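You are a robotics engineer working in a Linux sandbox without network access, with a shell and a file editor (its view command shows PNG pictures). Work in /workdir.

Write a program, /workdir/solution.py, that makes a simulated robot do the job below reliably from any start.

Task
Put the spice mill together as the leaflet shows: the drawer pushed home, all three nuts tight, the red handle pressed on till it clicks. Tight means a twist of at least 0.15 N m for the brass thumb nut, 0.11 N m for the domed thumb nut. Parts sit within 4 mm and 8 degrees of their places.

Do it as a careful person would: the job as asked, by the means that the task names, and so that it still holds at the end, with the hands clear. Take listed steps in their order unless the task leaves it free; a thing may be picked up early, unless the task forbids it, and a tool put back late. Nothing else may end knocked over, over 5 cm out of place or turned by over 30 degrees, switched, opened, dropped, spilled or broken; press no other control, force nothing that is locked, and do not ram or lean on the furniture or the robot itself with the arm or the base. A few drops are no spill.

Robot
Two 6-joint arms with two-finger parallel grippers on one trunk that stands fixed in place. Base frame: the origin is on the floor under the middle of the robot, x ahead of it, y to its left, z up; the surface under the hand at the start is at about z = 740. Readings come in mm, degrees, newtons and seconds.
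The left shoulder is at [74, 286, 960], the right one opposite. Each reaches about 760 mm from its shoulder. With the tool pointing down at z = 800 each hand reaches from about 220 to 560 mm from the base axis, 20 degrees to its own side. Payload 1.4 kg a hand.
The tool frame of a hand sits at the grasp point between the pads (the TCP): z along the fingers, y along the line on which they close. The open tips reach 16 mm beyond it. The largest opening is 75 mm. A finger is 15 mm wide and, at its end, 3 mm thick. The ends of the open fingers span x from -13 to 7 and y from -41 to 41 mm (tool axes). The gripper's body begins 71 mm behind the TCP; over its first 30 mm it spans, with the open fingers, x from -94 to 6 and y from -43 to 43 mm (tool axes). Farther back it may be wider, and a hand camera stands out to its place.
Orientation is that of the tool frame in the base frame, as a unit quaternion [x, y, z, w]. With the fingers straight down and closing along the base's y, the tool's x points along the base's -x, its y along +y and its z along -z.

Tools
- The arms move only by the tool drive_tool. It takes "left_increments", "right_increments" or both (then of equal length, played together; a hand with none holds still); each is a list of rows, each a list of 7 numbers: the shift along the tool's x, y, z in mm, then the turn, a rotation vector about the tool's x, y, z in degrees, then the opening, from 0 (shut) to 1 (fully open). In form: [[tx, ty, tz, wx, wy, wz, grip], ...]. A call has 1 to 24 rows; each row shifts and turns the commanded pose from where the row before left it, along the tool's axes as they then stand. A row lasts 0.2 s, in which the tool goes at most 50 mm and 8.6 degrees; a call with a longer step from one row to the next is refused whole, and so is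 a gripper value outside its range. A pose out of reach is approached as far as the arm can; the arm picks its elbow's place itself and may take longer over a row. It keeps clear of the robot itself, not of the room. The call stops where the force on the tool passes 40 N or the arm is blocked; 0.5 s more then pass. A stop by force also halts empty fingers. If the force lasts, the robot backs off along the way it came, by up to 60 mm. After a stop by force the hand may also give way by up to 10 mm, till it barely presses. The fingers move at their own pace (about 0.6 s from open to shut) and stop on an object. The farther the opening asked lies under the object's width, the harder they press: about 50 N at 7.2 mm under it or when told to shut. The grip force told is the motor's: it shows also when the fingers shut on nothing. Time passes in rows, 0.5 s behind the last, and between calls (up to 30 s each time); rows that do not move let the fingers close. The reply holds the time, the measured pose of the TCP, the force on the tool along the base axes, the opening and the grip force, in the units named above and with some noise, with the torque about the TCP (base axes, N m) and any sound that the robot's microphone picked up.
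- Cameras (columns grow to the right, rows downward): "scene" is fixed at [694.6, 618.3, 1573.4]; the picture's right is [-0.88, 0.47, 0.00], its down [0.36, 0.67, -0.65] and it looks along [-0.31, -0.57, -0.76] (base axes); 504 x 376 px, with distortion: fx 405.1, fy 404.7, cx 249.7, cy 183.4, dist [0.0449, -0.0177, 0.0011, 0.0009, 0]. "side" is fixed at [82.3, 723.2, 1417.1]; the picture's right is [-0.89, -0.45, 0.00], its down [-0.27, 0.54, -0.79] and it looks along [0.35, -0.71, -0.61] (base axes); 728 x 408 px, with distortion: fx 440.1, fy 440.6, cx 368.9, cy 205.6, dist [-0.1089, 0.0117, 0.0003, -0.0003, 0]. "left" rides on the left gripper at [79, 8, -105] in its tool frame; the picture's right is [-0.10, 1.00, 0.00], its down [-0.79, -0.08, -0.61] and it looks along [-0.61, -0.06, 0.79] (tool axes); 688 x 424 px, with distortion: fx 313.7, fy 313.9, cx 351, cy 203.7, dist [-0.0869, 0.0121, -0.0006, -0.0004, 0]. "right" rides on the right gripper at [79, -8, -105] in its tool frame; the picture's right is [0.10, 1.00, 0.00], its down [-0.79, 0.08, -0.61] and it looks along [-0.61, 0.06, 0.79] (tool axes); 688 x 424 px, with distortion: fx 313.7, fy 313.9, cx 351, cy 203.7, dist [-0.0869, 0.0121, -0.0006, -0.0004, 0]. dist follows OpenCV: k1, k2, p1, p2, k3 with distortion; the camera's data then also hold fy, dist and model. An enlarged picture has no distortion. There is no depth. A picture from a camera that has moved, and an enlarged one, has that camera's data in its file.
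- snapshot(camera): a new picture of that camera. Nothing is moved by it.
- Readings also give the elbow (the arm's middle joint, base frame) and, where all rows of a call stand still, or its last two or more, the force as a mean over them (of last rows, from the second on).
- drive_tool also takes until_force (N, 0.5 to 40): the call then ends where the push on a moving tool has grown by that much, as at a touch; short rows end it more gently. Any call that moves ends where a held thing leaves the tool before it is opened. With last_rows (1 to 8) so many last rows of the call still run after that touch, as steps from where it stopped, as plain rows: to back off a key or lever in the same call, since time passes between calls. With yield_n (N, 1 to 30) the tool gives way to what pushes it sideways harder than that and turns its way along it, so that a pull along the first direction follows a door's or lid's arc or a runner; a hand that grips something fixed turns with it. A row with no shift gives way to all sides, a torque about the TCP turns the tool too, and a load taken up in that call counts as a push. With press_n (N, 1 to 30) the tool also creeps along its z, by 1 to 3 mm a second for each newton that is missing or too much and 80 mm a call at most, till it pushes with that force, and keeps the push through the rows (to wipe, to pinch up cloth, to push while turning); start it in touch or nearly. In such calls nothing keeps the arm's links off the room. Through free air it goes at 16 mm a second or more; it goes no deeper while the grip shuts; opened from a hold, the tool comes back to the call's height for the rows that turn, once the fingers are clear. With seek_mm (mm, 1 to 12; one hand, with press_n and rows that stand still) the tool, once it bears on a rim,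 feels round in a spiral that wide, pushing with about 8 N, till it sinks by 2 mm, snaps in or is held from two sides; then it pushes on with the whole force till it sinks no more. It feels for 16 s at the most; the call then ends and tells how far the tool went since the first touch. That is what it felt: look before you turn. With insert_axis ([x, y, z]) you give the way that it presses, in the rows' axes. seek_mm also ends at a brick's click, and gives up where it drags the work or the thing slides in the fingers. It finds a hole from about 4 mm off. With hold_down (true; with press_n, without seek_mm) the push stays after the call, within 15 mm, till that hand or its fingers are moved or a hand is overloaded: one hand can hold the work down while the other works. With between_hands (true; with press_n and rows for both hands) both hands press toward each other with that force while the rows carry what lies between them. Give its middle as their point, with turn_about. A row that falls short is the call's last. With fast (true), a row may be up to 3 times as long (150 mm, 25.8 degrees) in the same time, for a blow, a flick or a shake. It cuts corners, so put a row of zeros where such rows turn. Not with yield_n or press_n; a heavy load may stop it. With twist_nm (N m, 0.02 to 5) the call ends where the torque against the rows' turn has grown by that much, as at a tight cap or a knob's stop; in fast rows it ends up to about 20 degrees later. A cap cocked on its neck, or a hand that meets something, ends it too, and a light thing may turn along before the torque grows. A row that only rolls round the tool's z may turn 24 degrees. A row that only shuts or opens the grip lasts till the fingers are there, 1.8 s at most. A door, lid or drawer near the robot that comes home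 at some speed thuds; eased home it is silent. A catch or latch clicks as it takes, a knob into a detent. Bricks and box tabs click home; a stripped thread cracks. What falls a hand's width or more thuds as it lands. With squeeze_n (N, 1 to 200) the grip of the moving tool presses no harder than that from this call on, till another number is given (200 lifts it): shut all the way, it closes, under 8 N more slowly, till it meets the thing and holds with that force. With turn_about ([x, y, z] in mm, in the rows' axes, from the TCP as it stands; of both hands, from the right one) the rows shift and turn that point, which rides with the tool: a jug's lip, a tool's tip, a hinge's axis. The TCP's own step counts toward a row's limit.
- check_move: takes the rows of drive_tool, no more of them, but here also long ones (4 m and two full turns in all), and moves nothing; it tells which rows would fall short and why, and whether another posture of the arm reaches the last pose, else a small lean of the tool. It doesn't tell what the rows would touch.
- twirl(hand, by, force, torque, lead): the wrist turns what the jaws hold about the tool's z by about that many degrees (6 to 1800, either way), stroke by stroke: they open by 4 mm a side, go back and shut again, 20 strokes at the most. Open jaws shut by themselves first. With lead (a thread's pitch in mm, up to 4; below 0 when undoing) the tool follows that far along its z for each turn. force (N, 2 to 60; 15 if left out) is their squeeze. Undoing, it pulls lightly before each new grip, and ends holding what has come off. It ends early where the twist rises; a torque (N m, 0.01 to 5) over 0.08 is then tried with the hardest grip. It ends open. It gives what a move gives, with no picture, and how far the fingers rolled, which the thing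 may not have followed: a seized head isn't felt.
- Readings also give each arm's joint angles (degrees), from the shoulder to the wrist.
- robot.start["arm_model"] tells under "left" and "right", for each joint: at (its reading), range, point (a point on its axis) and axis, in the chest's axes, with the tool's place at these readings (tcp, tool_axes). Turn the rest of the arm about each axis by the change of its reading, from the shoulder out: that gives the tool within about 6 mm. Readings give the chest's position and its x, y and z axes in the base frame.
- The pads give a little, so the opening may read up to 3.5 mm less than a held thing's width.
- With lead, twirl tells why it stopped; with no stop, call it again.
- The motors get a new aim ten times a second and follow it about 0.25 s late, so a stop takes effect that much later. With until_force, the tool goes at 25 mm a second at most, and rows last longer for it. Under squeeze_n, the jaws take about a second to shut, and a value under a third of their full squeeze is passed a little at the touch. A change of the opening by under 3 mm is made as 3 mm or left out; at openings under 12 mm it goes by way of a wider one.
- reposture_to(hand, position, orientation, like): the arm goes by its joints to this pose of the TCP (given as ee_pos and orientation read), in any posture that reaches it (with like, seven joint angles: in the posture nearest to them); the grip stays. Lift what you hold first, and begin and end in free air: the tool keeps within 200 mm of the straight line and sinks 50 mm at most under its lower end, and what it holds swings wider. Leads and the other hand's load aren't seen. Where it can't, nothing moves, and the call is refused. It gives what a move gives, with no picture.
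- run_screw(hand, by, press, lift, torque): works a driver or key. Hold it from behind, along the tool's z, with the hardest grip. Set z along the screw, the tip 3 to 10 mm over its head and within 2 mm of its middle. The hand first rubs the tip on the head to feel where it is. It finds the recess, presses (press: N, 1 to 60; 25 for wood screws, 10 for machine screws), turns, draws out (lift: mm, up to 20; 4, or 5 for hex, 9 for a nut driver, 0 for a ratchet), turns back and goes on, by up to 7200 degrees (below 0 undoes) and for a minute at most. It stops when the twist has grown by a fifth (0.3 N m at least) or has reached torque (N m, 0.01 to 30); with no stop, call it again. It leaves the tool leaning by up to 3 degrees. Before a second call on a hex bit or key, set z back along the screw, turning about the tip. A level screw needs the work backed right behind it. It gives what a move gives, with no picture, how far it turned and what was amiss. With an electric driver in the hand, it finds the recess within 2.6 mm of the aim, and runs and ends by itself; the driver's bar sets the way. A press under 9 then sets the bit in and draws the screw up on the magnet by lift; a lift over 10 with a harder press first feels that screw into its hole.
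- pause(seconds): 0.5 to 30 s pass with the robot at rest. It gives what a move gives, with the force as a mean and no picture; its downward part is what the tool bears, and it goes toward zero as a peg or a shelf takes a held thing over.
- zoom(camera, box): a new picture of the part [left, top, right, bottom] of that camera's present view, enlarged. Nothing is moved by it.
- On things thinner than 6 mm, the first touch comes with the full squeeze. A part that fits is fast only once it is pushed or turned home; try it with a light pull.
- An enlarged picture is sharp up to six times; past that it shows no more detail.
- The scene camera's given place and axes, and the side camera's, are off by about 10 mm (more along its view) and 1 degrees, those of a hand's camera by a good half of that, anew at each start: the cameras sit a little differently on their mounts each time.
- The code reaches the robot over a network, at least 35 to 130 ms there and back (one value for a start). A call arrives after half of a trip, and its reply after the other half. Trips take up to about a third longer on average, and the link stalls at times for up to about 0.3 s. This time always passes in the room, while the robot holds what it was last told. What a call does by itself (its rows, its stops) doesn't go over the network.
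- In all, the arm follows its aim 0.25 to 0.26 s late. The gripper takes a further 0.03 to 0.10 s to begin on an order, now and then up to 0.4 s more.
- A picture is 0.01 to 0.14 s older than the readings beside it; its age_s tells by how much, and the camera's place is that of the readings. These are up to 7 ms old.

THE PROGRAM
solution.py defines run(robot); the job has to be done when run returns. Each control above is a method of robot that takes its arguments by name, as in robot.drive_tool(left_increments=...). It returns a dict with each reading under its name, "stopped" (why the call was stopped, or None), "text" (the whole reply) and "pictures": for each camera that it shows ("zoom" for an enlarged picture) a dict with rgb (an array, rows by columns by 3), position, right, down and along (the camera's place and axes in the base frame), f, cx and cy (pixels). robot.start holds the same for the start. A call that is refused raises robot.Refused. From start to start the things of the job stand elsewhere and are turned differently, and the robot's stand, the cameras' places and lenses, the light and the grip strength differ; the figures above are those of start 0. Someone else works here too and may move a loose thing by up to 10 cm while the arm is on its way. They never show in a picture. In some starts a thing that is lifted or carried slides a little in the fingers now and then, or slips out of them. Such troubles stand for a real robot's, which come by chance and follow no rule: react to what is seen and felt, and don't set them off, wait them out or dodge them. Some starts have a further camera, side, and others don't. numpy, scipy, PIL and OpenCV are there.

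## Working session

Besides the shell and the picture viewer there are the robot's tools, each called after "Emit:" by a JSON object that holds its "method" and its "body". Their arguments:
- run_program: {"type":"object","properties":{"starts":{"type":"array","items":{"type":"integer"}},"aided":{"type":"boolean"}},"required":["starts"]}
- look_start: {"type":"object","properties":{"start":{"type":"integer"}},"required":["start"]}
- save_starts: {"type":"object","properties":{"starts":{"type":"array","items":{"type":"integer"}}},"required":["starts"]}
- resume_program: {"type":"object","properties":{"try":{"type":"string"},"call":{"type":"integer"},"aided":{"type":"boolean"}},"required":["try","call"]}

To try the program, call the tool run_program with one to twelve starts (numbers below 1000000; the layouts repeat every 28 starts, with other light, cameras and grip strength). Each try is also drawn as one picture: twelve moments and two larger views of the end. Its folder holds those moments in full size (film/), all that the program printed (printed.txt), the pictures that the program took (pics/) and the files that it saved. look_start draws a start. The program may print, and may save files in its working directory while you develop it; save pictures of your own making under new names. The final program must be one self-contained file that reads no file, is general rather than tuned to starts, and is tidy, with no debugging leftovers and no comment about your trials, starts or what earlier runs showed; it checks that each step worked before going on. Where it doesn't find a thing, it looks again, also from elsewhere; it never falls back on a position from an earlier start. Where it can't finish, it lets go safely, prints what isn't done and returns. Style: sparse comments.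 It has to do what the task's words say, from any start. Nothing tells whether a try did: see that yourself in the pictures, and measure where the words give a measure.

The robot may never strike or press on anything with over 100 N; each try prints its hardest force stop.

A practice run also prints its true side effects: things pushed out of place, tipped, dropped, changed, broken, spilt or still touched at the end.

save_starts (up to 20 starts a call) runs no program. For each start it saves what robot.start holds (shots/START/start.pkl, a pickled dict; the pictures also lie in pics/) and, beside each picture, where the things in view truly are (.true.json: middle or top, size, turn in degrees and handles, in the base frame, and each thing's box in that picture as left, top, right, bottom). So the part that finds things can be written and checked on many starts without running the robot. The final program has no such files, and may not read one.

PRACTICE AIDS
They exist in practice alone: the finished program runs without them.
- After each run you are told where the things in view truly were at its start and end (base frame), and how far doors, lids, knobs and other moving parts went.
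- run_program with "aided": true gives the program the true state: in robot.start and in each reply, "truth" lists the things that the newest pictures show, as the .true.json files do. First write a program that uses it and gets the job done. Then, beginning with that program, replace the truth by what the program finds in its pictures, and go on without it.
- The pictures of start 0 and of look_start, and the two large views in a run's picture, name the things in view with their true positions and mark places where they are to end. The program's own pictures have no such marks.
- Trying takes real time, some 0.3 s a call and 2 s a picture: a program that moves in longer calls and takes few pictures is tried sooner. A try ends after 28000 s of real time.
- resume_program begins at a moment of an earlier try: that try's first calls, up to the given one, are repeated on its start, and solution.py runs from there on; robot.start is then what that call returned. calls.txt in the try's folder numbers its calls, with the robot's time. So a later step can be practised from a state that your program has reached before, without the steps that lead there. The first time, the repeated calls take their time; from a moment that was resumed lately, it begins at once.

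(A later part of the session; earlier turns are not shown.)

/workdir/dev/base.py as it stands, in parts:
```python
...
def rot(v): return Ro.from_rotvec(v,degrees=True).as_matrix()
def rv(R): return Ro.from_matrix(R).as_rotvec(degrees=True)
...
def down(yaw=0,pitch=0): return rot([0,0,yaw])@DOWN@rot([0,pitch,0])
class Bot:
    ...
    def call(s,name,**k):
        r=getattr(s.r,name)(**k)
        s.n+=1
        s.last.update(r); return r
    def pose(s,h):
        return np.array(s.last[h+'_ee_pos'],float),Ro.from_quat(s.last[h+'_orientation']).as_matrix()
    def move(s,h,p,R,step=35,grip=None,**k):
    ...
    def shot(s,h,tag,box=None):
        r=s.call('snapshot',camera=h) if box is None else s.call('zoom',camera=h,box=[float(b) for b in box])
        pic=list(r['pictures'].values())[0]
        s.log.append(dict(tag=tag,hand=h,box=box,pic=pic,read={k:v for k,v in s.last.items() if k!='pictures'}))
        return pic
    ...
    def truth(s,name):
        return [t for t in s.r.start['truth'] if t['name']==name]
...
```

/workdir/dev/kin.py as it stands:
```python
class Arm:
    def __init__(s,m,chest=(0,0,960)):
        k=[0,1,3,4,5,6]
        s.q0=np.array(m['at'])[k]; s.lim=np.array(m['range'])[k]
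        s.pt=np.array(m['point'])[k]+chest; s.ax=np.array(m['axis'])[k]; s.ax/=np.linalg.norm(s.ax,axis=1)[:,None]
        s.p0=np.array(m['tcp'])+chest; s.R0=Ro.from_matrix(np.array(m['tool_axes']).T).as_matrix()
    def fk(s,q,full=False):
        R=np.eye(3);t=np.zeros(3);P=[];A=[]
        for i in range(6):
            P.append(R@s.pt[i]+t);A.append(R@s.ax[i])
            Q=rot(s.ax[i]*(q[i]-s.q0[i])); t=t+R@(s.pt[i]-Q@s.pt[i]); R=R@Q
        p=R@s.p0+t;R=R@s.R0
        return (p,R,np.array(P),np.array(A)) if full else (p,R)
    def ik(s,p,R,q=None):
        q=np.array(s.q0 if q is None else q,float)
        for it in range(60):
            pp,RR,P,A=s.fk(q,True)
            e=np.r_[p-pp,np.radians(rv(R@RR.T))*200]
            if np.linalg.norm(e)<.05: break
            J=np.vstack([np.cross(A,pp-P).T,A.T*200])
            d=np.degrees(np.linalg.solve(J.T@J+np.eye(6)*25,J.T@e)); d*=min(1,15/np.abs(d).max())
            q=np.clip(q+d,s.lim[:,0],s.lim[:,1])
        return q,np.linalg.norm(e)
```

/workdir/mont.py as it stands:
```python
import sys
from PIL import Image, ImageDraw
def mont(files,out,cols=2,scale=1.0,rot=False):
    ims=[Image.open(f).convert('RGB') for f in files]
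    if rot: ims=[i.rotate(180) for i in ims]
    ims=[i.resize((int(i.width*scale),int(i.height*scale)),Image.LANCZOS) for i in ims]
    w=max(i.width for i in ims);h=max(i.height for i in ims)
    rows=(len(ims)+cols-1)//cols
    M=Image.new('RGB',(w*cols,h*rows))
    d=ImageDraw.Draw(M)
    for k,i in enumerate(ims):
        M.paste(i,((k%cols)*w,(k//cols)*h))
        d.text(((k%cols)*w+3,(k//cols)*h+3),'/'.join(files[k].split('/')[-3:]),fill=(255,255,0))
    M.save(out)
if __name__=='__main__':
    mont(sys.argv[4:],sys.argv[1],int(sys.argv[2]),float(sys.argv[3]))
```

Emit:
{"method": "run_program", "body": {"starts": [0,4,12], "aided": true}}

```text
start 0: the program ran to its end; ended at 92 s after 74 calls; force stops 0; side effects: none; picture: runs/005_start0/film.png
truly, at the start (base frame, mm): wooden mill body middle [534.0, -60.0, 790.0], turned -90.0 degrees; mill drawer middle [483.0, -446.0, 771.0], turned -4.0 degrees; ring burr middle [319.0, 209.0, 759.0], turned 174.0 degrees; burr spindle middle [589.0, 130.0, 814.0], turned -90.0 degrees; iron hopper middle [471.0, 352.0, 775.0], turned 81.0 degrees; washer middle [379.0, 215.0, 759.0], turned -90.0 degrees; washer middle [379.0, 275.0, 759.0], turned -90.0 degrees; white spacer middle [306.0, -415.0, 746.0], turned -67.0 degrees; brass setting wheel middle [459.0, -250.0, 754.0], turned 72.0 degrees; iron crank middle [514.0, -307.0, 771.0], turned -90.0 degrees; brass thumb nut middle [317.0, -149.0, 750.0], turned 134.0 degrees; brass thumb nut middle [459.0, 41.0, 750.0], turned 18.0 degrees; domed thumb nut middle [441.0, -570.0, 751.0], turned -61.0 degrees; red crank handle middle [494.0, -174.0, 753.0], turned -166.0 degrees; green parts board middle [489.0, -355.0, 749.0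], turned -90.0 degrees; cream parts board middle [489.0, 235.0, 760.0], turned -90.0 degrees
truly, at the end (base frame, mm): wooden mill body middle [534.0, -60.0, 790.0], turned -90.0 degrees; mill drawer middle [483.0, -446.0, 771.0], turned -4.0 degrees; ring burr middle [319.0, 209.0, 759.0], turned 174.0 degrees; burr spindle middle [589.0, 130.0, 814.0], turned -90.0 degrees; iron hopper middle [471.0, 352.0, 775.0], turned 81.0 degrees; washer middle [379.0, 215.0, 759.0], turned -90.0 degrees; washer middle [379.0, 275.0, 759.0], turned -90.0 degrees; white spacer middle [306.0, -415.0, 746.0], turned -67.0 degrees; brass setting wheel middle [459.0, -250.0, 754.0], turned 72.0 degrees; iron crank middle [514.0, -307.0, 771.0], turned -90.0 degrees; brass thumb nut middle [317.0, -149.0, 750.0], turned 134.0 degrees; brass thumb nut middle [459.0, 41.0, 750.0], turned 18.0 degrees; domed thumb nut middle [441.0, -570.0, 751.0], turned -61.0 degrees; red crank handle middle [494.0, -174.0, 753.0], turned -166.0 degrees; green parts board middle [489.0, -355.0, 749.0], turned -90.0 degrees; napkin middle [676.0, -620.0, 763.0], its own corners [[683.0, -635.0, 741.0], [739.0, -701.0, 745.0], [752.0, -629.0, 771.0], [557.0, -533.0, 743.0]], 23% lying open
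[309. -42. 908.] [1.46807746 2.58073773 3.0126411 ] [-0.42 -0.02  0.02] 25.9
[ 388. -308.  944.] [-3.62866264 -2.28463809 -1.03215276] [ 0.15 -0.83  0.04] 31.6
[ 371. -392.  915.] [ 2.3004221   0.76207018 -1.53347398] [-0.07  0.24  0.13] 35.6
[ 430. -329.  921.] [-4.27293453 -1.27576593  0.81067692] [-0.12  0.1   0.41] 38.4
[ 472. -138.  926.] [ 2.26856127  0.24032547 -0.19201417] [ 0.34 -0.3  -0.17] 45.4
[ 474. -228.  894.] [ 0.01491736  2.89050821 -0.68992094] [ 0.07  0.77 -0.75] 51.2
[ 435. -186.  954.] [-0.23662287 -2.49141945  1.30267214] [ 0.47 -0.33  0.46] 55.5
[ 372. -423.  933.] [ 1.23282342  2.38968097 -1.29961269] [-0.15  0.44 -0.53] 61.1
[ 399. -338.  948.] [-0.08820362 -3.14190253  0.60888592] [0.81 0.23 0.41] 68.3
[ 431. -386.  946.] [ 1.19395846  3.99352461 -1.57200393] [-0.73  0.26 -0.06] 72.1
[ 437. -368.  945.] [-2.01938831 -2.69499138  1.32268791] [ 0.44 -0.06  0.16] 75.0
[451. -80. 951.] [-0.84539486  1.24809664 -0.04028223] [ 0.02  0.06 -0.06] 80.2
[ 335. -447.  933.] [ 2.39032228 -0.1494863  -1.02906717] [0.55 0.28 0.13] 84.4
[ 336. -357.  933.] [-2.17556547 -2.64381188  2.0501465 ] [-0.16 -0.2   0.07] 87.8
[ 473. -385.  921.] [-0.13417457 -0.12567708 -0.46592911] [ 0.06  0.12 -0.34] 91.4
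[322. -93. 890.] [0.96505148 0.65182109 2.99615581] [-0.26  0.29  0.02] 96.6
[ 313. -289.  909.] [-1.45329482e-03  2.68679151e+00 -4.55362492e-01] [0.26 0.23 0.31] 101.9
[ 359. -447.  905.] [-1.25123244 -0.8045759  -0.38710346] [-0.06  0.03 -0.21] 105.2
[ 301. -178.  914.] [-0.08424734  0.3412232   2.06817976] [-0.46 -0.24 -0.12] 109.6
[366. -77. 932.] [ 1.45465024 -1.84781743 -0.81013381] [0.06 0.09 0.32] 113.6
[ 348. -216.  900.] [3.14105521 1.52220544 1.87773362] [-0.25  0.18  0.26] 116.4
[ 420. -395.  913.] [-1.77871414  2.5705187  -1.91788761] [ 0.6  -0.58 -0.43] 118.8
[ 371. -198.  948.] [-0.58579261 -4.20288053 -2.17634527] [-0.05  0.86 -0.05] 123.1
[ 353. -257.  913.] [1.4985473  1.88958698 1.42253227] [ 0.37  0.11 -0.13] 127.0
[ 337. -315.  908.] [0.13870221 0.02242489 0.42141059] [-0.61 -0.21 -0.16] 133.5
[ 464. -153.  923.] [-0.43845143 -1.24096684 -1.42673231] [0.24 0.39 0.44] 139.8
[ 378. -358.  895.] [ 2.41015458  0.582672   -0.05222232] [-0.02  0.65 -0.46] 144.9
[ 339. -119.  924.] [-0.60128856  1.12814324 -0.92221424] [ 0.29 -0.42  0.63] 149.7
[ 473. -277.  907.] [2.1064512  0.49642373 1.95743083] [-0.33  0.21 -0.78] 153.3
[ 427. -369.  914.] [-3.01809221 -1.0646393  -2.2368832 ] [0.38 0.33 0.56] 157.6

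start 4: the program ran to its end; ended at 95 s after 74 calls; force stops 0; side effects: none; picture: runs/005_start4/film.png
truly, at the start (base frame, mm): wooden mill body middle [440.0, -21.0, 790.0], turned -106.0 degrees; mill drawer middle [308.0, -341.0, 771.0], turned 80.0 degrees; ring burr middle [299.0, -21.0, 754.0], turned 39.0 degrees; burr spindle middle [485.0, 180.0, 814.0], turned -92.0 degrees; iron hopper middle [428.0, 392.0, 775.0], turned -76.0 degrees; washer middle [278.0, 271.0, 759.0], turned -92.0 degrees; washer middle [279.0, 331.0, 759.0], turned -92.0 degrees; white spacer middle [298.0, -241.0, 756.0], turned -147.0 degrees; brass setting wheel middle [346.0, -471.0, 749.0], turned -96.0 degrees; iron crank middle [414.0, -257.0, 771.0], turned -90.0 degrees; brass thumb nut middle [227.0, -16.0, 750.0], turned 104.0 degrees; brass thumb nut middle [326.0, 287.0, 760.0], turned -102.0 degrees; domed thumb nut middle [458.0, -185.0, 761.0], turned 152.0 degrees; red crank handle middle [315.0, -103.0, 753.0], turned 106.0 degrees; cream parts board middle [388.0, 288.0, 760.0], turned -92.0 degrees; green parts board middle [389.0, -305.0, 749.0], turned -90.0 degrees
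truly, at the end (base frame, mm): wooden mill body middle [440.0, -21.0, 790.0], turned -106.0 degrees; mill drawer middle [308.0, -341.0, 771.0], turned 80.0 degrees; ring burr middle [299.0, -21.0, 754.0], turned 39.0 degrees; burr spindle middle [485.0, 180.0, 814.0], turned -92.0 degrees; iron hopper middle [428.0, 392.0, 775.0], turned -76.0 degrees; washer middle [278.0, 271.0, 759.0], turned -92.0 degrees; washer middle [279.0, 331.0, 759.0], turned -92.0 degrees; white spacer middle [298.0, -241.0, 756.0], turned -147.0 degrees; brass setting wheel middle [346.0, -471.0, 749.0], turned -96.0 degrees; iron crank middle [414.0, -257.0, 771.0], turned -90.0 degrees; brass thumb nut middle [227.0, -16.0, 750.0], turned 104.0 degrees; brass thumb nut middle [326.0, 287.0, 760.0], turned -102.0 degrees; domed thumb nut middle [458.0, -185.0, 761.0], turned 152.0 degrees; red crank handle middle [315.0, -103.0, 753.0], turned 106.0 degrees; green parts board middle [389.0, -305.0, 749.0], turned -90.0 degrees; napkin middle [577.0, -570.0, 763.0], its own corners [[583.0, -585.0, 741.0], [640.0, -651.0, 745.0], [652.0, -579.0, 771.0], [457.0, -483.0, 743.0]], 23% lying open
[309. -42. 908.] [-0.63192254 -0.41926227 -1.9873589 ] [0.33 0.45 0.29] 26.0
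[ 388. -308.  944.] [ 1.97133736 -1.78463809  2.76784724] [-0.55 -0.08 -0.54] 31.9
[ 371. -392.  915.] [ 0.1004221   3.26207018 -2.53347398] [ 0.22  0.19 -0.08] 36.4
[ 430. -329.  921.] [-0.27293453 -4.37576593  2.11067692] [-0.1  -0.15  0.3 ] 39.5
[ 472. -138.  926.] [-0.93143873  2.34032547  1.00798583] [-0.23 -0.26  0.08] 46.8
[ 474. -228.  894.] [ 1.21491736  2.89050821 -2.48992094] [-0.02  0.06 -0.56] 53.7
[ 435. -186.  954.] [ 0.56337713 -2.29141945  2.50267214] [ 0.14 -0.44  0.36] 58.4
[ 372. -423.  933.] [ 2.13282342  0.78968097 -0.59961269] [-0.13  0.24 -0.58] 62.3
[ 399. -338.  948.] [-1.38820362 -1.24190253 -0.29111408] [0.38 0.2  0.3 ] 70.2
[ 431. -386.  946.] [ 0.09395846  2.09352461 -0.97200393] [-0.32  0.08  0.08] 74.2
[ 437. -368.  945.] [-0.91938831 -1.79499138  1.92268791] [ 0.29 -0.52  0.39] 77.2
[451. -80. 951.] [-3.24539486 -0.05190336 -3.14028223] [ 0.28 -0.05 -0.57] 82.1
[ 335. -447.  933.] [ 3.29032228 -3.0494863   0.27093283] [0.22 0.13 0.35] 87.0
[ 336. -357.  933.] [-2.47556547  2.45618812 -0.3498535 ] [-0.1   0.21 -0.08] 90.7
[ 473. -385.  921.] [0.06582543 1.07432292 3.43407089] [ 0.07 -0.32 -0.31] 94.3
[322. -93. 890.] [ 0.76505148 -1.54817891 -1.10384419] [ 0.03 -0.13  0.21] 100.4
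[ 313. -289.  909.] [-1.45329482e-03  3.58679151e+00 -1.55536249e+00] [-0.4  -0.02  0.01] 106.6
[ 359. -447.  905.] [-0.05123244  0.1954241   0.61289654] [ 0.12 -0.04 -0.15] 110.0
[ 301. -178.  914.] [-2.68424734 -0.8587768  -0.83182024] [-0.35  0.11  0.11] 114.6
[366. -77. 932.] [ 3.55465024 -1.74781743  1.28986619] [0.39 0.25 0.43] 118.7
[ 348. -216.  900.] [-0.65894479  0.62220544  0.97773362] [-0.16  0.05 -0.35] 121.7
[ 420. -395.  913.] [ 2.42128586  2.5705187  -2.41788761] [-0.03 -0.41 -0.11] 125.0
[ 371. -198.  948.] [-1.78579261 -1.10288053 -1.97634527] [-0.06  0.75 -0.17] 129.7
[ 353. -257.  913.] [ 1.2985473  -0.51041302  0.82253227] [ 0.34 -0.15 -0.28] 133.8
[ 337. -315.  908.] [-0.66129779  0.62242489  0.22141059] [ 0.11 -0.31 -0.01] 140.3
[ 464. -153.  923.] [-1.33845143 -4.04096684  1.47326769] [ 0.19 -0.45  0.49] 146.4
[ 378. -358.  895.] [4.61015458 1.182672   1.24777768] [-0.09 -0.22 -0.39] 153.1
[ 339. -119.  924.] [-0.80128856 -1.67185676  0.27778576] [-0.05  0.34  0.4 ] 158.3
[ 473. -277.  907.] [-0.4935488   3.89642373  1.55743083] [-0.73  0.25 -0.49] 163.4
[ 427. -369.  914.] [-0.91809221 -0.4646393  -0.9368832 ] [0.19 0.25 0.29] 168.2

start 12: the program ran to its end; ended at 98 s after 74 calls; force stops 0; side effects: none; picture: runs/005_start12/film.png
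truly, at the start (base frame, mm): wooden mill body middle [487.0, -19.0, 790.0], turned -83.0 degrees; mill drawer middle [322.0, -434.0, 771.0], turned 27.0 degrees; ring burr middle [430.0, 211.0, 764.0], turned -100.0 degrees; burr spindle middle [539.0, 180.0, 814.0], turned -90.0 degrees; iron hopper middle [576.0, 317.0, 775.0], turned -84.0 degrees; washer middle [329.0, 265.0, 759.0], turned -90.0 degrees; washer middle [329.0, 325.0, 759.0], turned -90.0 degrees; white spacer middle [316.0, 42.0, 746.0], turned 130.0 degrees; brass setting wheel middle [558.0, -261.0, 754.0], turned -71.0 degrees; iron crank middle [446.0, -253.0, 771.0], turned -91.0 degrees; brass thumb nut middle [335.0, -6.0, 750.0], turned -88.0 degrees; brass thumb nut middle [272.0, 243.0, 750.0], turned -114.0 degrees; domed thumb nut middle [349.0, -271.0, 761.0], turned -13.0 degrees; red crank handle middle [464.0, -556.0, 753.0], turned -82.0 degrees; green parts board middle [420.0, -300.0, 749.0], turned -91.0 degrees; cream parts board middle [439.0, 285.0, 760.0], turned -90.0 degrees
truly, at the end (base frame, mm): wooden mill body middle [487.0, -19.0, 790.0], turned -83.0 degrees; mill drawer middle [322.0, -434.0, 771.0], turned 27.0 degrees; ring burr middle [430.0, 211.0, 764.0], turned -100.0 degrees; burr spindle middle [539.0, 180.0, 814.0], turned -90.0 degrees; iron hopper middle [576.0, 317.0, 775.0], turned -84.0 degrees; washer middle [329.0, 265.0, 759.0], turned -90.0 degrees; washer middle [329.0, 325.0, 759.0], turned -90.0 degrees; white spacer middle [316.0, 42.0, 746.0], turned 130.0 degrees; brass setting wheel middle [558.0, -261.0, 754.0], turned -71.0 degrees; iron crank middle [446.0, -253.0, 771.0], turned -91.0 degrees; brass thumb nut middle [335.0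, -6.0, 750.0], turned -88.0 degrees; brass thumb nut middle [272.0, 243.0, 750.0], turned -114.0 degrees; domed thumb nut middle [349.0, -271.0, 761.0], turned -13.0 degrees; red crank handle middle [464.0, -556.0, 753.0], turned -82.0 degrees; green parts board middle [420.0, -300.0, 749.0], turned -91.0 degrees; napkin middle [627.0, -570.0, 763.0], its own corners [[633.0, -585.0, 741.0], [690.0, -651.0, 745.0], [702.0, -579.0, 771.0], [507.0, -483.0, 743.0]], 23% lying open
[309. -42. 908.] [-0.43192254 -1.61926227  1.0126411 ] [-0.07  0.17  0.04] 28.0
[ 388. -308.  944.] [-0.52866264  0.91536191  0.56784724] [-0.17 -0.07 -0.09] 33.4
[ 371. -392.  915.] [ 1.2004221   0.26207018 -1.43347398] [0.45 0.05 0.34] 36.9
[ 430. -329.  921.] [-1.67293453  0.52423407  1.51067692] [-0.24  0.1  -0.52] 40.2
[ 472. -138.  926.] [ 0.76856127 -1.85967453  1.30798583] [ 0.51 -0.46  0.4 ] 47.7
[ 474. -228.  894.] [-0.08508264  2.79050821 -2.08992094] [ 0.14  0.5  -0.75] 54.5
[ 435. -186.  954.] [-0.03662287 -2.09141945  1.60267214] [ 0.36 -0.37  0.72] 59.4
[ 372. -423.  933.] [ 1.43282342  2.48968097 -0.59961269] [-0.2   0.34 -0.99] 65.2
[ 399. -338.  948.] [ 0.61179638 -2.74190253  0.40888592] [ 0.78 -0.25  0.67] 72.9
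[ 431. -386.  946.] [ 1.29395846  2.09352461 -2.07200393] [-0.25  0.36 -0.52] 77.7
[ 437. -368.  945.] [-1.21938831 -0.69499138  3.02268791] [ 0.37 -0.36  0.53] 81.1
[451. -80. 951.] [-2.14539486  0.24809664 -0.64028223] [-0.18 -0.01 -0.51] 85.8
[ 335. -447.  933.] [-1.00967772 -0.2494863   1.17093283] [0.43 0.38 0.24] 90.5
[ 336. -357.  933.] [ 0.52443453  0.85618812 -0.9498535 ] [-0.16 -0.2   0.28] 93.7
[ 473. -385.  921.] [-0.43417457 -0.32567708  1.23407089] [ 0.06  0.29 -0.44] 97.5
[322. -93. 890.] [-0.33494852  0.05182109  2.79615581] [-0.35  0.19 -0.22] 103.4
[ 313. -289.  909.] [-1.00145329  0.28679151 -1.45536249] [ 0.34 -0.3   0.31] 108.8
[ 359. -447.  905.] [0.54876756 0.8954241  1.21289654] [-0.18  0.41 -0.5 ] 111.8
[ 301. -178.  914.] [0.71575266 0.3412232  1.46817976] [-0.34 -0.    0.46] 115.9
[366. -77. 932.] [ 1.55465024 -1.64781743 -1.81013381] [-0.01  0.2   0.12] 120.4
[ 348. -216.  900.] [1.84105521 0.12220544 0.27773362] [ 0.21 -0.02 -0.17] 123.3
[ 420. -395.  913.] [-0.77871414  1.0705187  -0.51788761] [ 0.27 -0.24  0.14] 126.9
[ 371. -198.  948.] [-1.58579261 -0.00288053 -0.17634527] [-0.56  0.74 -0.45] 131.6
[ 353. -257.  913.] [0.3985473  0.18958698 1.02253227] [0.62 0.21 0.07] 135.8
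[ 337. -315.  908.] [-0.56129779  0.52242489 -0.17858941] [-0.26 -0.   -0.52] 142.4
[ 464. -153.  923.] [ 1.96154857 -2.24096684  0.57326769] [0.48 0.08 0.75] 147.7
[ 378. -358.  895.] [3.01015458 1.582672   0.04777768] [-0.46  0.2  -0.72] 153.7
[ 339. -119.  924.] [-0.80128856 -3.07185676 -0.22221424] [0.08 0.24 0.86] 157.6
[ 473. -277.  907.] [ 0.6064512   3.19642373 -1.44256917] [-0.29  0.19 -0.63] 161.8
[ 427. -369.  914.] [ 0.28190779  0.0353607  -0.0368832 ] [ 0.15 -0.17  0.06] 168.5
```

```bash
cd /workdir; ls runs
```

```text
002_start0
003_start0
004_start0
005_start0
005_start12
005_start4
```

```bash
cd /workdir; ls runs/005_start0/pics | wc -l; python3 -c "
import cv2,scipy,numpy;print(cv2.__version__,scipy.__version__,numpy.__version__, hasattr(cv2,'SIFT_create'), hasattr(cv2,'ml'), hasattr(cv2,'dnn'))"; ls /usr/local/lib/python3*/site-packages; which gcc g++ cc; Z=(runs/005_start4/pics/*_zoom.png); Y=(runs/005_start4/pics/*_right.png); python3 mont.py /tmp/m.png 2 1 ${Z[@]:0:1} ${Z[@]:2:2} ${Y[@]:1:1} ${Y[@]:4:1} ${Y[@]:8:1}
```

```text
78
which: no gcc in (/usr/local/sbin:/usr/local/bin:/usr/sbin:/usr/bin:/sbin:/bin)
which: no g++ in (/usr/local/sbin:/usr/local/bin:/usr/sbin:/usr/bin:/sbin:/bin)
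which: no cc in (/usr/local/sbin:/usr/local/bin:/usr/sbin:/usr/bin:/sbin:/bin)
```

View /tmp/m.png

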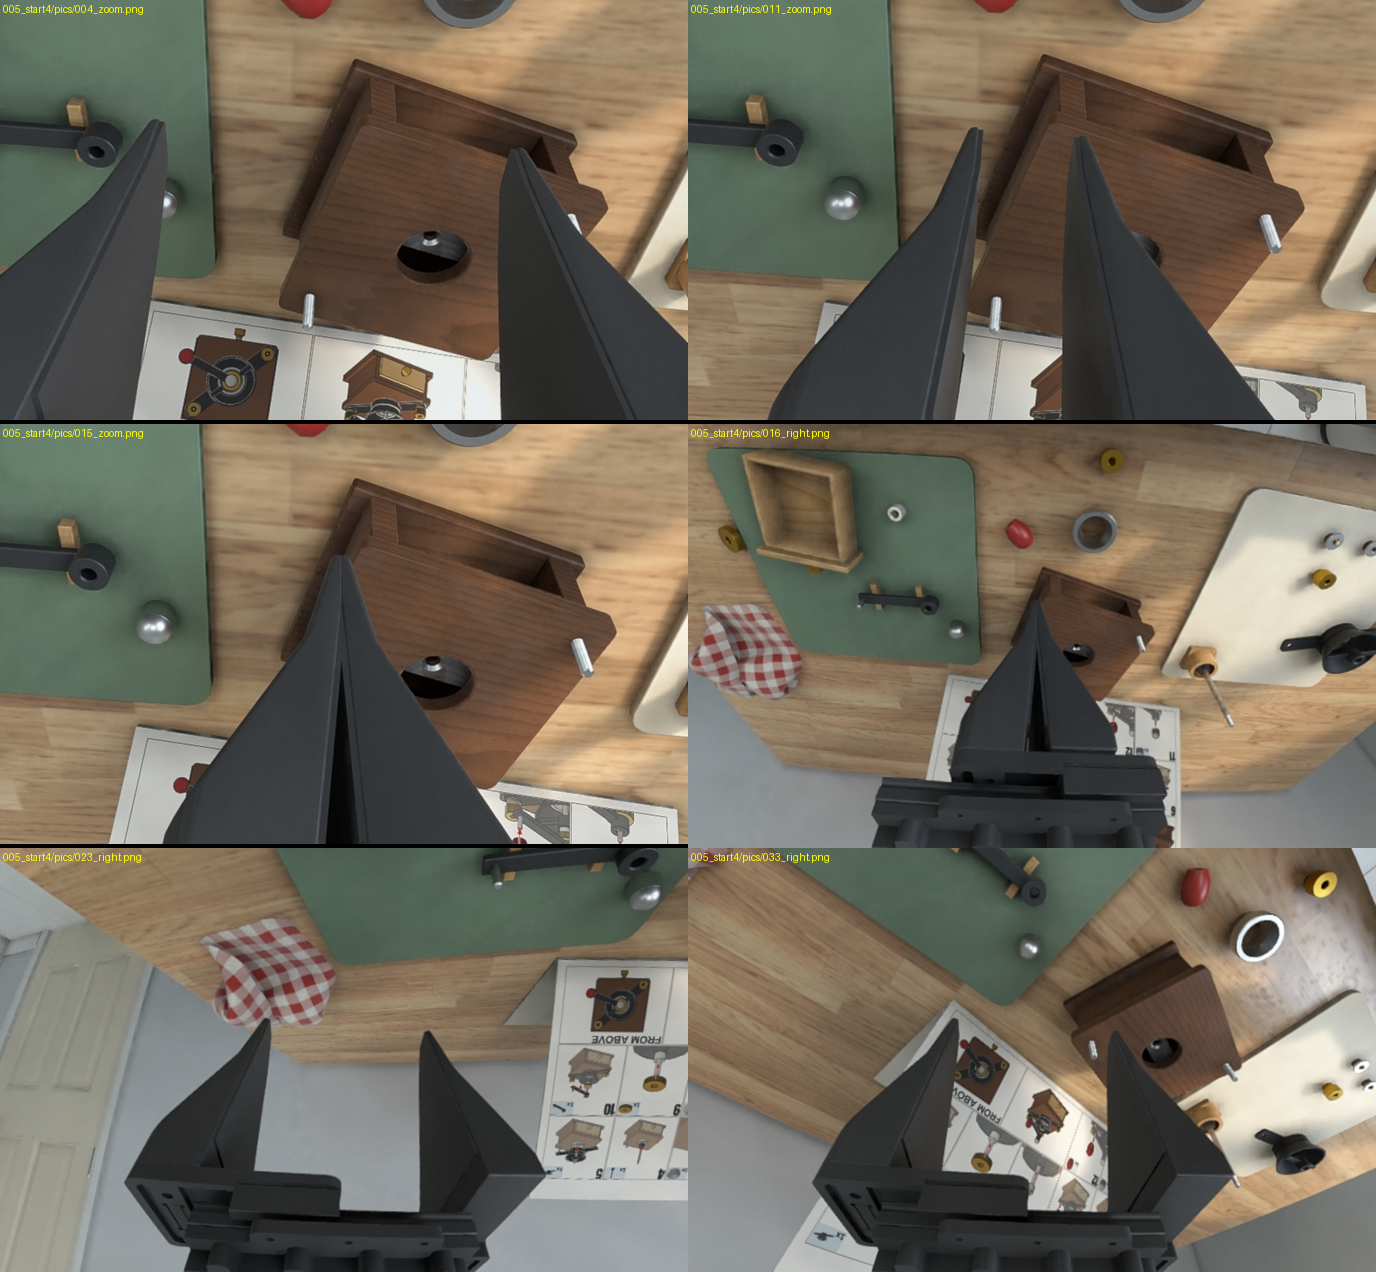

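```bash
cd /workdir; cat > dev/sfm.py <<'E'
exec(open('dev/base.py').read());exec(open('dev/kin.py').read())
import cv2,sys
from scipy.optimize import least_squares
from scipy.sparse import lil_matrix
def KD(p): return np.array([[p['f'],0,p['cx']],[0,p.get('fy',p['f']),p['cy']],[0,0,1]]),np.array(p.get('dist',np.zeros(5)),float)
def CR(p): return Ro.from_matrix(np.array([p['right'],p['down'],p['along']]).T).as_matrix()
def project(p,R,t,P):
    d=(P-t)@R; x=d[:,0]/d[:,2];y=d[:,1]/d[:,2];K,D=KD(p)
    r2=x*x+y*y;k=1+D[0]*r2+D[1]*r2*r2
    xd=x*k+2*D[2]*x*y+D[3]*(r2+2*x*x);yd=y*k+D[2]*(r2+2*y*y)+2*D[3]*x*y
    return np.c_[K[0,0]*xd+K[0,2],K[1,1]*yd+K[1,2]],d[:,2],r2
def feats(p):
    R=CR(p);t=p['position'];s=0.8
    gx,gy=np.meshgrid(np.arange(-450,450,s)+t[0],np.arange(-450,450,s)+t[1])
    P=np.c_[gx.ravel(),gy.ravel(),np.full(gx.size,742.)]
    uv,z,r2=project(p,R,t,P)
    fm=np.ones((424,688),np.uint8)*255
    cv2.fillPoly(fm,[np.array([[100,424],[110,310],[250,150],[300,150],[290,310],[400,310],[400,150],[450,150],[570,310],[580,424]])],0)
    uv[(z<10)|(r2>2.2)]=-10
    m=uv.reshape(*gx.shape,2).astype(np.float32)
    g=cv2.cvtColor(p['rgb'],cv2.COLOR_RGB2GRAY)
    w=cv2.remap(g,m,None,cv2.INTER_CUBIC).astype(np.float32);ok=cv2.remap(fm,m,None,cv2.INTER_NEAREST)
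    ok[np.hypot(gx-t[0],gy-t[1])>420]=0
    ok=cv2.erode(ok,np.ones((11,11)))
    w=np.log(w+10);w=cv2.GaussianBlur(w,(0,0),1)-cv2.GaussianBlur(w,(0,0),10)
    w=(128+100*np.tanh(w/0.06)).astype(np.uint8)
    sift=cv2.SIFT_create(3000,contrastThreshold=0.02)
    kp=sift.detect(w,ok)
    seen=set();k2=[]
    for k in kp:
        if k.pt not in seen: seen.add(k.pt);k.angle=0;k2.append(k)
    kp,de=sift.compute(w,k2)
    xy=np.array([k.pt for k in kp])*s+[gx[0,0],gy[0,0]]
    uv,_,_=project(p,R,t,np.c_[xy,np.full(len(xy),742.)])
    return xy,uv,de
def run(path,hand='right'):
    L=[e for e in pickle.load(open(path+'/log.pkl','rb')) if e['tag']=='cal' and e['hand']==hand]
    F=[feats(e['pic']) for e in L]
    bf=cv2.BFMatcher();pairs=[]
    for i in range(len(L)):
        for j in range(i):
            mask=(np.linalg.norm(F[i][0][:,None]-F[j][0][None],axis=2)<45).astype(np.uint8)
            ms=[m[0] for m in bf.knnMatch(F[i][2],F[j][2],2,mask=mask) if len(m)==2 and m[0].distance<0.75*m[1].distance]
            if len(ms)<15: continue
            a=np.array([m.queryIdx for m in ms]);b=np.array([m.trainIdx for m in ms])
            H,inl=cv2.findHomography(F[i][0][a],F[j][0][b],cv2.RANSAC,2.5)
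            if inl is None or inl.sum()<15: continue
            inl=inl.ravel()>0
            pairs.append((i,j,F[i][1][a[inl]],F[j][1][b[inl]]))
    print(len(pairs),sum(len(p[2]) for p in pairs))
    pickle.dump((L,pairs),open(path+f'/pairs_{hand}.pkl','wb'))
if __name__=='__main__':
    for p in sys.argv[1:]: run(p)
E
time python3 dev/sfm.py runs/005_start0 runs/005_start4 runs/005_start12
```

```text
289 22168
353 34415
355 37060
real	3m5.110s
user	3m24.638s
sys	0m7.951s
```

```bash
cd /workdir; cat > dev/ba.py <<'E'
exec(open('dev/sfm.py').read().split("if __name__")[0])
np.set_printoptions(suppress=True,linewidth=170,precision=2)
def load(path,hand='right'):
    L,pairs=pickle.load(open(path+f'/pairs_{hand}.pkl','rb'))
    K,D=KD(L[0]['pic']);I=[];J=[];A=[];B=[];rng=np.random.default_rng(0)
    for i,j,a,b in pairs:
        k=rng.permutation(len(a))[:40]
        I+=[i]*len(k);J+=[j]*len(k);A.append(a[k]);B.append(b[k])
    und=lambda a:np.c_[cv2.undistortPointsIter(np.vstack(a)[:,None],K,D,None,None,(3,50,1e-8))[:,0],np.ones(len(I))]
    return L,np.array(I),np.array(J),und(A),und(B)
def transfer(Rs,ts,I,J,A,B):
    da=np.einsum('nij,nj->ni',Rs[I],A);db=np.einsum('nij,nj->ni',Rs[J],B)
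    Pa=ts[I]+da*((740-ts[I,2])/da[:,2])[:,None];Pb=ts[J]+db*((740-ts[J,2])/db[:,2])[:,None]
    u=np.einsum('nji,nj->ni',Rs[J],Pa-ts[J]);v=np.einsum('nji,nj->ni',Rs[I],Pb-ts[I])
    return np.c_[(u/u[:,2:]-B)[:,:2],(v/v[:,2:]-A)[:,:2]]*314
def free(path):
    L,I,J,A,B=load(path);n=len(L)
    R0=np.array([CR(e['pic']) for e in L]);t0=np.array([e['pic']['position'] for e in L])
    def poses(x):
        x=x.reshape(n,6);return rot(x[:,3:])@R0,t0+x[:,:3]
    x=np.zeros(n*6)
    for sc in (20,10,5,3,2,1.5,1,1,.7,.7,.7,.7):
        r=transfer(*poses(x),I,J,A,B);w=1/(1+(r**2).sum(1)/sc**2/4)
        H=np.zeros((n*6,n*6));g=np.zeros(n*6)
        Rs,ts=poses(x);JJ=np.zeros((len(I),4,12))
        for side,idx in ((0,I),(1,J)):
            for k in range(6):
                d=np.zeros(6);d[k]=1e-3
                R2=np.r_[Rs,rot(d[3:])@Rs];t2=np.r_[ts,ts+d[:3]]
                JJ[:,:,side*6+k]=(transfer(R2,t2,I+n*(side==0),J+n*(side==1),A,B)-r)/1e-3
        ix=np.c_[I[:,None]*6+np.arange(6),J[:,None]*6+np.arange(6)]
        np.add.at(H,(ix[:,:,None],ix[:,None,:]),np.einsum('nki,nkj,n->nij',JJ,JJ,w*w))
        np.add.at(g,ix,np.einsum('nki,nk,n->ni',JJ,r,w*w))
        pr=np.tile([.01,.01,.01,.1,.1,.1],n)
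        x-=np.linalg.solve(H+np.diag(pr),g+pr*x)
    r=np.linalg.norm(transfer(*poses(x),I,J,A,B),axis=1)/2
    print('inl',(r<1).mean(),np.median(r))
    cnt=np.bincount(np.r_[I[r<1],J[r<1]],minlength=n)
    pickle.dump((L,*poses(x),cnt),open(path+'/free.pkl','wb'))
    return L,x.reshape(n,6),cnt
if __name__=='__main__':
  for p in sys.argv[1:]:
    L,x,cnt=free(p)
    for e,xx,c in list(zip(L,x,cnt))[:30 if p==sys.argv[1] else 0]:
        r=e['read'];print(np.array(r['right_joint angles'])[[0,1,3,4,5,6]].round(),xx,c)
E
time python3 dev/ba.py runs/005_start4 runs/005_start0  runs/005_start12
```

```text
inl 0.8105737316263633 0.447509448574454
[ 51.   4. 121.  26. 109.  30.] [-2.91 -7.86 -5.13 -0.06 -0.78 -0.35] 236
[-12.  23.  87.  76.  82.  52.] [ 5.71 10.48 -0.73 -1.39 -0.43 -0.15] 756
[-15.  -8. 131.  21.  92.   3.] [-1.43  7.86 -4.74  0.51 -0.38 -0.16] 769
[-5. 19. 95. 53. 98. 30.] [-0.86  9.27 -1.54 -0.5  -0.59 -0.37] 834
[ 27.  44.  55.  81.  90. -70.] [ 2.82 -9.03  3.79 -0.71  0.29 -0.42] 438
[ 15.  18. 107.  26. 111.  32.] [-4.9   5.61 -4.73 -0.14 -0.85 -0.01] 775
[ 18.  38.  60.  82.  90. -17.] [-2.64 -3.44  2.   -0.46 -0.23 -0.46] 959
[-14.   0. 118.  38. 116.  43.] [ 4.27 13.77 -5.74 -0.42 -0.81  0.04] 710
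[ -7.  14.  95.  68.  76. -81.] [ 2.11 -5.89  1.17 -0.28  1.06 -0.36] 810
[-15.  13.  99.  47.  77. -30.] [-3.61  3.43 -2.26  0.42  0.34 -0.21] 915
[-11.  22.  85.  64.  77. -55.] [-2.2  -1.51  0.74  0.1   0.68 -0.48] 819
[ 30.  40.  57.  78. 104.  66.] [-2.51  5.65 -1.82 -0.93 -0.93 -0.2 ] 220
[-24.  18.  94.  68.  90. -34.] [ 1.68  4.96  1.74  0.17 -0.09 -0.31] 784
[ -4.   8. 107.  65.  90. -56.] [ 1.62 -2.67  3.39 -0.1   0.33 -0.51] 764
[-20.  32.  78.  68.  55. -86.] [ 0.56 -3.18 -2.51  0.06  1.46  0.22] 766
[ 43.  12. 112.  48. 114.  70.] [-1.    0.27 -0.14 -0.64 -0.93  0.12] 343
[-10.  -6. 129.  51.  56. -78.] [ 3.07 -8.03 -2.21 -0.21  1.22  0.21] 684
[-36.  12. 109.  54.  55. -83.] [ 1.22 -2.64 -4.21  0.91  1.1   0.49] 568
[ 23.  10. 110.  61.  90.  22.] [-0.45 -0.88  0.98 -0.55 -0.86 -0.26] 648
[ 36.  20.  90.  55.  86. -17.] [ -3.   -11.17  -0.65  -0.25  -0.31  -0.28] 284
[ 12.   1. 122.  43.  70. -54.] [ 1.38 -8.96  0.36 -0.48  0.76 -0.19] 763
[ -8.  27.  87.  66.  90. -68.] [ 1.61 -2.15  3.68  0.04  0.54 -0.41] 686
[ 18.   8. 102.  55.  94.  16.] [-3.62  0.17 -1.55 -0.27 -0.6  -0.36] 826
[  4.  -2. 122.  43.  71. -47.] [-0.77 -6.   -0.5  -0.17  0.64 -0.23] 871
[ -9.  10. 110.  60.  90.  42.] [ 3.92  8.71  0.14 -0.85 -0.61 -0.1 ] 712
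[ 17.  24.  88.  48.  73. -39.] [-2.53 -8.82 -0.63 -0.39  0.67 -0.49] 242
[ -6.   6. 118.  40. 109.  48.] [ 3.04 11.44 -3.17 -0.55 -0.83 -0.04] 807
[31. 23. 89. 68. 90. 15.] [-1.82 -3.91  0.69 -0.53 -1.01 -0.41] 956
[ 10.  19. 101.  38. 117.  49.] [-2.07  8.92 -4.35 -0.41 -0.95  0.02] 810
[-20.  24.  92.  67.  55. -94.] [ 3.3  -4.39 -1.87 -0.13  1.42  0.37] 759
inl 0.82373046875 0.4104540941001893
inl 0.8523838171153557 0.4077990265568565
real	0m3.894s
user	0m3.651s
sys	0m0.305s
```

```bash
cd /workdir; cat > dev/fit1.py <<'E'
exec(open('dev/ba.py').read().split("if __name__")[0])
def grav(arm,q):
    p,R,P,A=arm.fk(q,True)
    ms=[(1.5,(P[1]+P[2])/2,2),(1.0,(P[2]+P[3])/2,3),(.4,P[4],4),(.9,p+R@[-44,0,-120],6)]
    t=np.zeros(6)
    for m,c,n in ms:
        for j in range(n): t[j]+=np.cross(c-P[j],[0,0,-9.8*m])@A[j]/1000
    return t
for s in (0,4,12):
    st=pickle.load(open(f'shots/{s}/start.pkl','rb'));arm=Arm(st['arm_model']['right'])
    L,Rs,ts,cnt=pickle.load(open(f'runs/005_start{s}/free.pkl','rb'))
    Q=np.array([e['read']['right_joint angles'] for e in L])[:,[0,1,3,4,5,6]]
    G=np.array([grav(arm,q) for q in Q]);dq=np.sign(np.diff(np.vstack([Q[:1],Q]),axis=0))
    F0=[arm.fk(q) for q in Q]
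    def res(x,use):
        x=x*use;out=[]
        for i,e in enumerate(L):
            p0,R0=F0[i];p,R=arm.fk(Q[i]+x[:6]+x[16:22]*G[i]+x[22:28]*dq[i]+x[28:34]*(Q[i]-Q.mean(0))/100)
            Rc=R0.T@CR(e['pic']);tc=R0.T@(e['pic']['position']-p0)
            Rm=R@rot(x[9:12])@Rc;tm=p+R@(tc+x[6:9])
            tm=(tm-[350,-250,740])*(1+x[15]/300)+[350,-250,740]+[x[12],x[13],0]
            out.append(np.r_[(tm-ts[i]),rv(Rm@Rs[i].T)*5]*min(1,cnt[i]/600))
        return np.r_[np.ravel(out),x*0.03]
    for name,idx in (('cam',list(range(6,14))+[0,15]),('off',range(16)),('off+grav',range(22)),('off+grav+back',range(28)),('all',range(34))):
        use=np.zeros(34);use[list(idx)]=1
        o=least_squares(res,np.zeros(34),args=(use,));r=o.fun[:-34].reshape(-1,6)
        print(s,name,r.std(0)/[1,1,1,5,5,5]);
        if name!='cam':print('    ',o.x[:6],o.x[6:12],o.x[12:16],*[o.x[k:k+6] for k in (16,22,28) if use[k]])
E
time python3 dev/fit1.py
```

```text
Traceback (most recent call last):
  File "/workdir/dev/fit1.py", line 1, in <module>
    exec(open('dev/ba.py').read().split("if __name__")[0])
    ~~~~^^^^^^^^^^^^^^^^^^^^^^^^^^^^^^^^^^^^^^^^^^^^^^^^^^
  File "<string>", line 1
    exec(open('dev/sfm.py').read().split("
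                                         ^
SyntaxError: unterminated string literal (detected at line 1)

real	0m0.052s
user	0m0.035s
sys	0m0.016s
```

```bash
cd /workdir; sed -i '1s/.*/from sfm import */' dev/ba.py; sed -i '1s/.*/from ba import */' dev/fit1.py; time python3 dev/fit1.py
```

```text
0 cam [1.32 0.88 2.2  0.93 1.24 0.31]
0 off [0.43 0.64 0.83 0.34 0.13 0.11]
     [-3.15  0.16  0.12  1.16  2.49 -3.34] [  3.84  -3.32 -10.03   0.32  -0.16  -2.18] [ 4.69 23.1   0.   -9.06]
0 off+grav [0.33 0.62 0.84 0.34 0.11 0.11]
     [-3.14 -0.02  0.09  1.08  2.51 -3.39] [ 3.94 -3.05 -9.49  0.3  -0.15 -2.1 ] [ 4.79 22.99  0.   -8.91] [-0.    0.02 -0.    0.48 -0.37  0.25]
0 off+grav+back [0.35 0.55 0.76 0.32 0.1  0.09]
     [-3.17  0.06  0.04  1.    2.52 -3.87] [ 3.74 -2.08 -9.65  0.31 -0.2  -1.66] [ 4.36 23.18 -0.   -8.61] [-0.    0.02  0.01  0.5  -1.12 -0.28] [-0.08 -0.03 -0.    0.01 -0.21 -0.03]
0 all [0.37 0.55 0.74 0.31 0.1  0.09]
     [-3.17 -0.08  0.64  0.78  2.74 -4.66] [ 3.73 -0.3  -9.81  0.32 -0.19 -0.86] [ 4.56 23.23  0.   -8.28] [  0.     0.04  -0.09   0.72 -12.72   0.47] [-0.09 -0.02  0.01  0.01 -0.21  0.03] [ 0.04 -0.48 -0.25  0.28 -7.68 -0.15]
4 cam [0.61 0.56 1.42 0.29 0.48 0.18]
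4 off [0.43 0.5  0.68 0.21 0.13 0.13]
     [ 0.84 -0.17  0.25  0.15  0.98  7.24] [  8.16 -14.08  -7.7   -0.63  -0.47  -6.13] [ 8.43 -2.76  0.   -6.5 ]
4 off+grav [0.35 0.47 0.65 0.2  0.09 0.13]
     [ 0.86 -0.41 -0.36  0.25  0.97  5.33] [ 8.91 -9.51 -6.37 -0.62 -0.61 -4.18] [ 8.87 -2.88 -0.   -6.18] [0.   0.02 0.11 0.43 1.04 3.45]
4 off+grav+back [0.28 0.48 0.64 0.19 0.09 0.08]
     [ 0.83 -0.26 -0.6   0.18  0.98  5.54] [ 8.61 -9.97 -6.5  -0.61 -0.62 -4.41] [ 8.51 -2.81 -0.   -5.84] [0.   0.01 0.17 0.35 0.55 1.46] [-0.09 -0.   -0.01 -0.01 -0.1  -0.04]
4 all [0.25 0.47 0.64 0.19 0.09 0.08]
     [ 0.84  0.89 -0.96  0.05  0.94  5.88] [  8.38 -10.7   -6.45  -0.6   -0.62  -4.75] [ 8.66 -2.82 -0.   -5.5 ] [ 0.   -0.16  0.27  0.48  2.48  1.48] [-0.09 -0.01 -0.02 -0.01 -0.1  -0.03] [-0.04  2.1  -0.13  0.21  1.26 -0.03]
12 cam [1.26 1.55 3.06 1.06 1.49 0.45]
12 off [0.37 0.63 0.9  0.32 0.14 0.14]
     [-0.81 -0.18  0.5   0.76 -2.94 -1.47] [-5.08  0.83  3.65 -0.38 -0.16  1.32] [0.01 0.96 0.   4.72]
12 off+grav [0.37 0.64 0.84 0.32 0.09 0.14]
     [-0.78 -0.61 -0.04  0.73 -2.92  1.95] [-5.6  -6.    4.64 -0.41 -0.17 -2.06] [0.53 0.73 0.   5.08] [ 0.    0.04  0.12  0.43  0.06 -1.55]
12 off+grav+back [0.4  0.55 0.81 0.3  0.09 0.08]
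     [-0.8  -0.56 -0.17  0.61 -2.9   2.59] [-5.99 -7.33  4.48 -0.41 -0.19 -2.73] [0.11 0.85 0.   5.48] [ 0.    0.05  0.15  0.46 -0.59  0.24] [-0.07 -0.06 -0.02  0.02 -0.15 -0.07]
12 all [0.4  0.56 0.79 0.3  0.09 0.06]
     [-0.81 -1.01 -0.03  0.67 -2.62  1.5 ] [-5.43 -5.18  4.56 -0.42 -0.17 -1.64] [-0.28  0.84 -0.    4.63] [ -0.     0.13   0.05   0.89 -14.64  -0.73] [-0.09 -0.06 -0.03  0.02 -0.16 -0.03] [ 0.22 -0.41  0.65  0.85 -9.21 -0.1 ]
real	0m36.123s
user	0m36.208s
sys	0m0.088s
```

```bash
cd /workdir; cat > dev/fit2.py <<'E'
from ba import *
exec(open('dev/fit1.py').read().split('for s in')[0])
for s in (0,4,12):
    st=pickle.load(open(f'shots/{s}/start.pkl','rb'));arm=Arm(st['arm_model']['right'])
    L,Rs,ts,cnt=pickle.load(open(f'runs/005_start{s}/free.pkl','rb'))
    Q=np.array([e['read']['right_joint angles'] for e in L])[:,[0,1,3,4,5,6]]
    G=np.array([grav(arm,q) for q in Q]);dq=np.sign(np.diff(np.vstack([Q[:1],Q]),axis=0))
    F0=[arm.fk(q) for q in Q]
    n=len(L)
    def res(x):
        out=[]
        for i,e in enumerate(L):
            p0,R0=F0[i];ex=np.zeros(6);ex[4]=x[16+i];ex[3]=x[14]*G[i,3];ex[0]=-.09*dq[i,0]
            p,R=arm.fk(Q[i]+x[:6]+ex)
            Rc=R0.T@CR(e['pic']);tc=R0.T@(e['pic']['position']-p0)
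            Rm=R@rot(x[9:12])@Rc;tm=p+R@(tc+x[6:9])
            tm=(tm-[350,-250,740])*(1+x[15]/300)+[350,-250,740]+[x[12],x[13],0]
            out.append(np.r_[(tm-ts[i]),rv(Rm@Rs[i].T)*5]*min(1,cnt[i]/600))
        return np.r_[np.ravel(out),x*0.1]
    o=least_squares(res,np.zeros(16+n));r=o.fun[:-16-n].reshape(-1,6)
    print(s,r.std(0)/[1,1,1,5,5,5],o.x[:6],o.x[6:12],o.x[12:16])
    k=np.argsort(G[:,4])
    print(np.array([G[k,4],o.x[16:][k],dq[k,4]]).T[::1].T)
E
time python3 dev/fit2.py
```

```text
0 [0.35 0.54 0.51 0.04 0.1  0.11] [-3.1   0.36 -0.11  1.07  2.38 -4.04] [ 3.44 -1.61 -8.98  0.32 -0.25 -1.42] [ 3.46 22.83  0.5  -8.1 ]
[[-0.17 -0.16 -0.16 -0.13 -0.13 -0.11 -0.1  -0.05 -0.03 -0.01 -0.   -0.   -0.    0.    0.    0.    0.    0.    0.03  0.05  0.09  0.09  0.1   0.11  0.12  0.14  0.23
   0.23  0.23  0.23]
 [-0.33 -0.69  0.5  -0.61  0.05  0.68  0.1  -0.41  0.19 -0.37 -0.5   0.69  0.47  0.78 -0.19  0.01 -0.45  0.39  0.93 -0.45 -0.15 -0.22  0.24  0.78  0.46  0.71  0.25
  -0.01 -0.42 -0.04]
 [ 1.    1.    1.    1.    1.    0.    1.    1.    1.    1.   -1.   -1.   -1.   -1.    1.   -1.    1.    1.   -1.   -1.    1.    1.   -1.   -1.   -1.   -1.   -1.
  -1.   -1.   -1.  ]]
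4 [0.31 0.55 0.55 0.07 0.07 0.09] [ 0.79 -0.08  0.05  0.17  1.01  1.69] [ 9.37 -1.19 -6.33 -0.63 -0.66 -0.6 ] [ 7.92 -2.49  0.47 -5.71]
[[-0.17 -0.16 -0.16 -0.13 -0.13 -0.12 -0.1  -0.05 -0.03 -0.01 -0.   -0.   -0.    0.    0.    0.    0.    0.    0.03  0.06  0.09  0.09  0.1   0.11  0.13  0.14  0.23
   0.23  0.23  0.24]
 [-0.24 -0.37 -0.48 -0.37 -0.09  0.35 -0.17 -0.15  0.07 -0.31 -0.22 -0.32  0.01  0.4   0.29  0.16  0.31 -0.06  0.38  0.05 -0.05  0.1   0.2   0.46  0.33  0.46  0.23
   0.16 -0.26  0.15]
 [ 1.    1.    1.    1.    1.    0.    1.    1.    1.    1.    1.   -1.   -1.   -1.   -1.    1.   -1.    1.   -1.   -1.    1.    1.   -1.   -1.   -1.   -1.   -1.
  -1.   -1.   -1.  ]]
12 [0.42 0.61 0.76 0.07 0.1  0.13] [-0.81  0.02  0.23  0.72 -2.8  -0.57] [-5.62 -0.92  4.83 -0.42 -0.29  0.42] [-1.17  0.87  0.48  5.64]
[[-0.18 -0.16 -0.16 -0.13 -0.13 -0.11 -0.1  -0.05 -0.03 -0.01 -0.   -0.   -0.    0.    0.    0.    0.    0.    0.03  0.06  0.08  0.09  0.11  0.11  0.12  0.14  0.23
   0.23  0.23  0.23]
 [-0.32 -0.78  0.3  -0.23 -0.58  0.4   0.07 -0.44 -0.02 -0.47 -0.59  0.21  0.37 -0.41 -0.08  0.34  0.14 -0.22  0.59 -0.5  -0.29 -0.12  0.1   0.29  0.13  0.33 -0.57
  -0.06 -0.24 -0.16]
 [ 1.    1.    1.    1.    1.    0.    1.    1.    1.    1.   -1.   -1.   -1.    1.    1.   -1.    1.   -1.   -1.   -1.    1.    1.   -1.   -1.   -1.   -1.    1.
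  -1.   -1.   -1.  ]]
real	0m10.689s
user	0m12.868s
sys	0m0.120s
```

```bash
cd /workdir; cat > dev/e3.py <<'E'
np.set_printoptions(suppress=True,linewidth=170,precision=1)
def run(robot):
    b=Bot(robot)
    b.move('left',[250,400,1000],down())
    h='right'
    b.move(h,[400,-150,880],down(20),grip=0)
    p0,R0=b.pose(h)
    def d(rows,**k):
        r=b.call('drive_tool',right_increments=[[*map(float,x),0] for x in rows],**k)
        p,R=b.pose(h); return R0.T@(p-p0),r['time']
    Z=[0]*6
    print('zero',[d([Z]) for i in range(2)])
    for ax in (0,1,2):
        for st in (.5,-.5,2,-2):
            out=[]
            for i in range(6 if abs(st)<1 else 3):
                v=[0]*6;v[ax]=st;out.append(d([v])[0])
            print(ax,st,np.array(out)[:,ax],out[-1])
    c=np.array(b.truth('wooden mill body')[0]['centre'])
    R=down(30,-20)
    b.move(h,c+[0,0,80],R); b.shot(h,'a')
    r=b.move(h,c+[0,0,32],R,step=8,until_force=8); print(b.pose(h)[0],r['right_contact_force']); b.shot(h,'a')
    for i in range(6):
        r=b.move(h,b.pose(h)[0]+[-12,-10,0],R,step=5); print(b.pose(h)[0],r['right_contact_force'])
    b.shot(h,'a')
    b.move(h,b.pose(h)[0]+[4,3,70],R);b.shot(h,'a')
    print(r['text'])
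E
cat dev/base.py dev/kin.py dev/e3.py > solution.py
```

```text
(no output)
```

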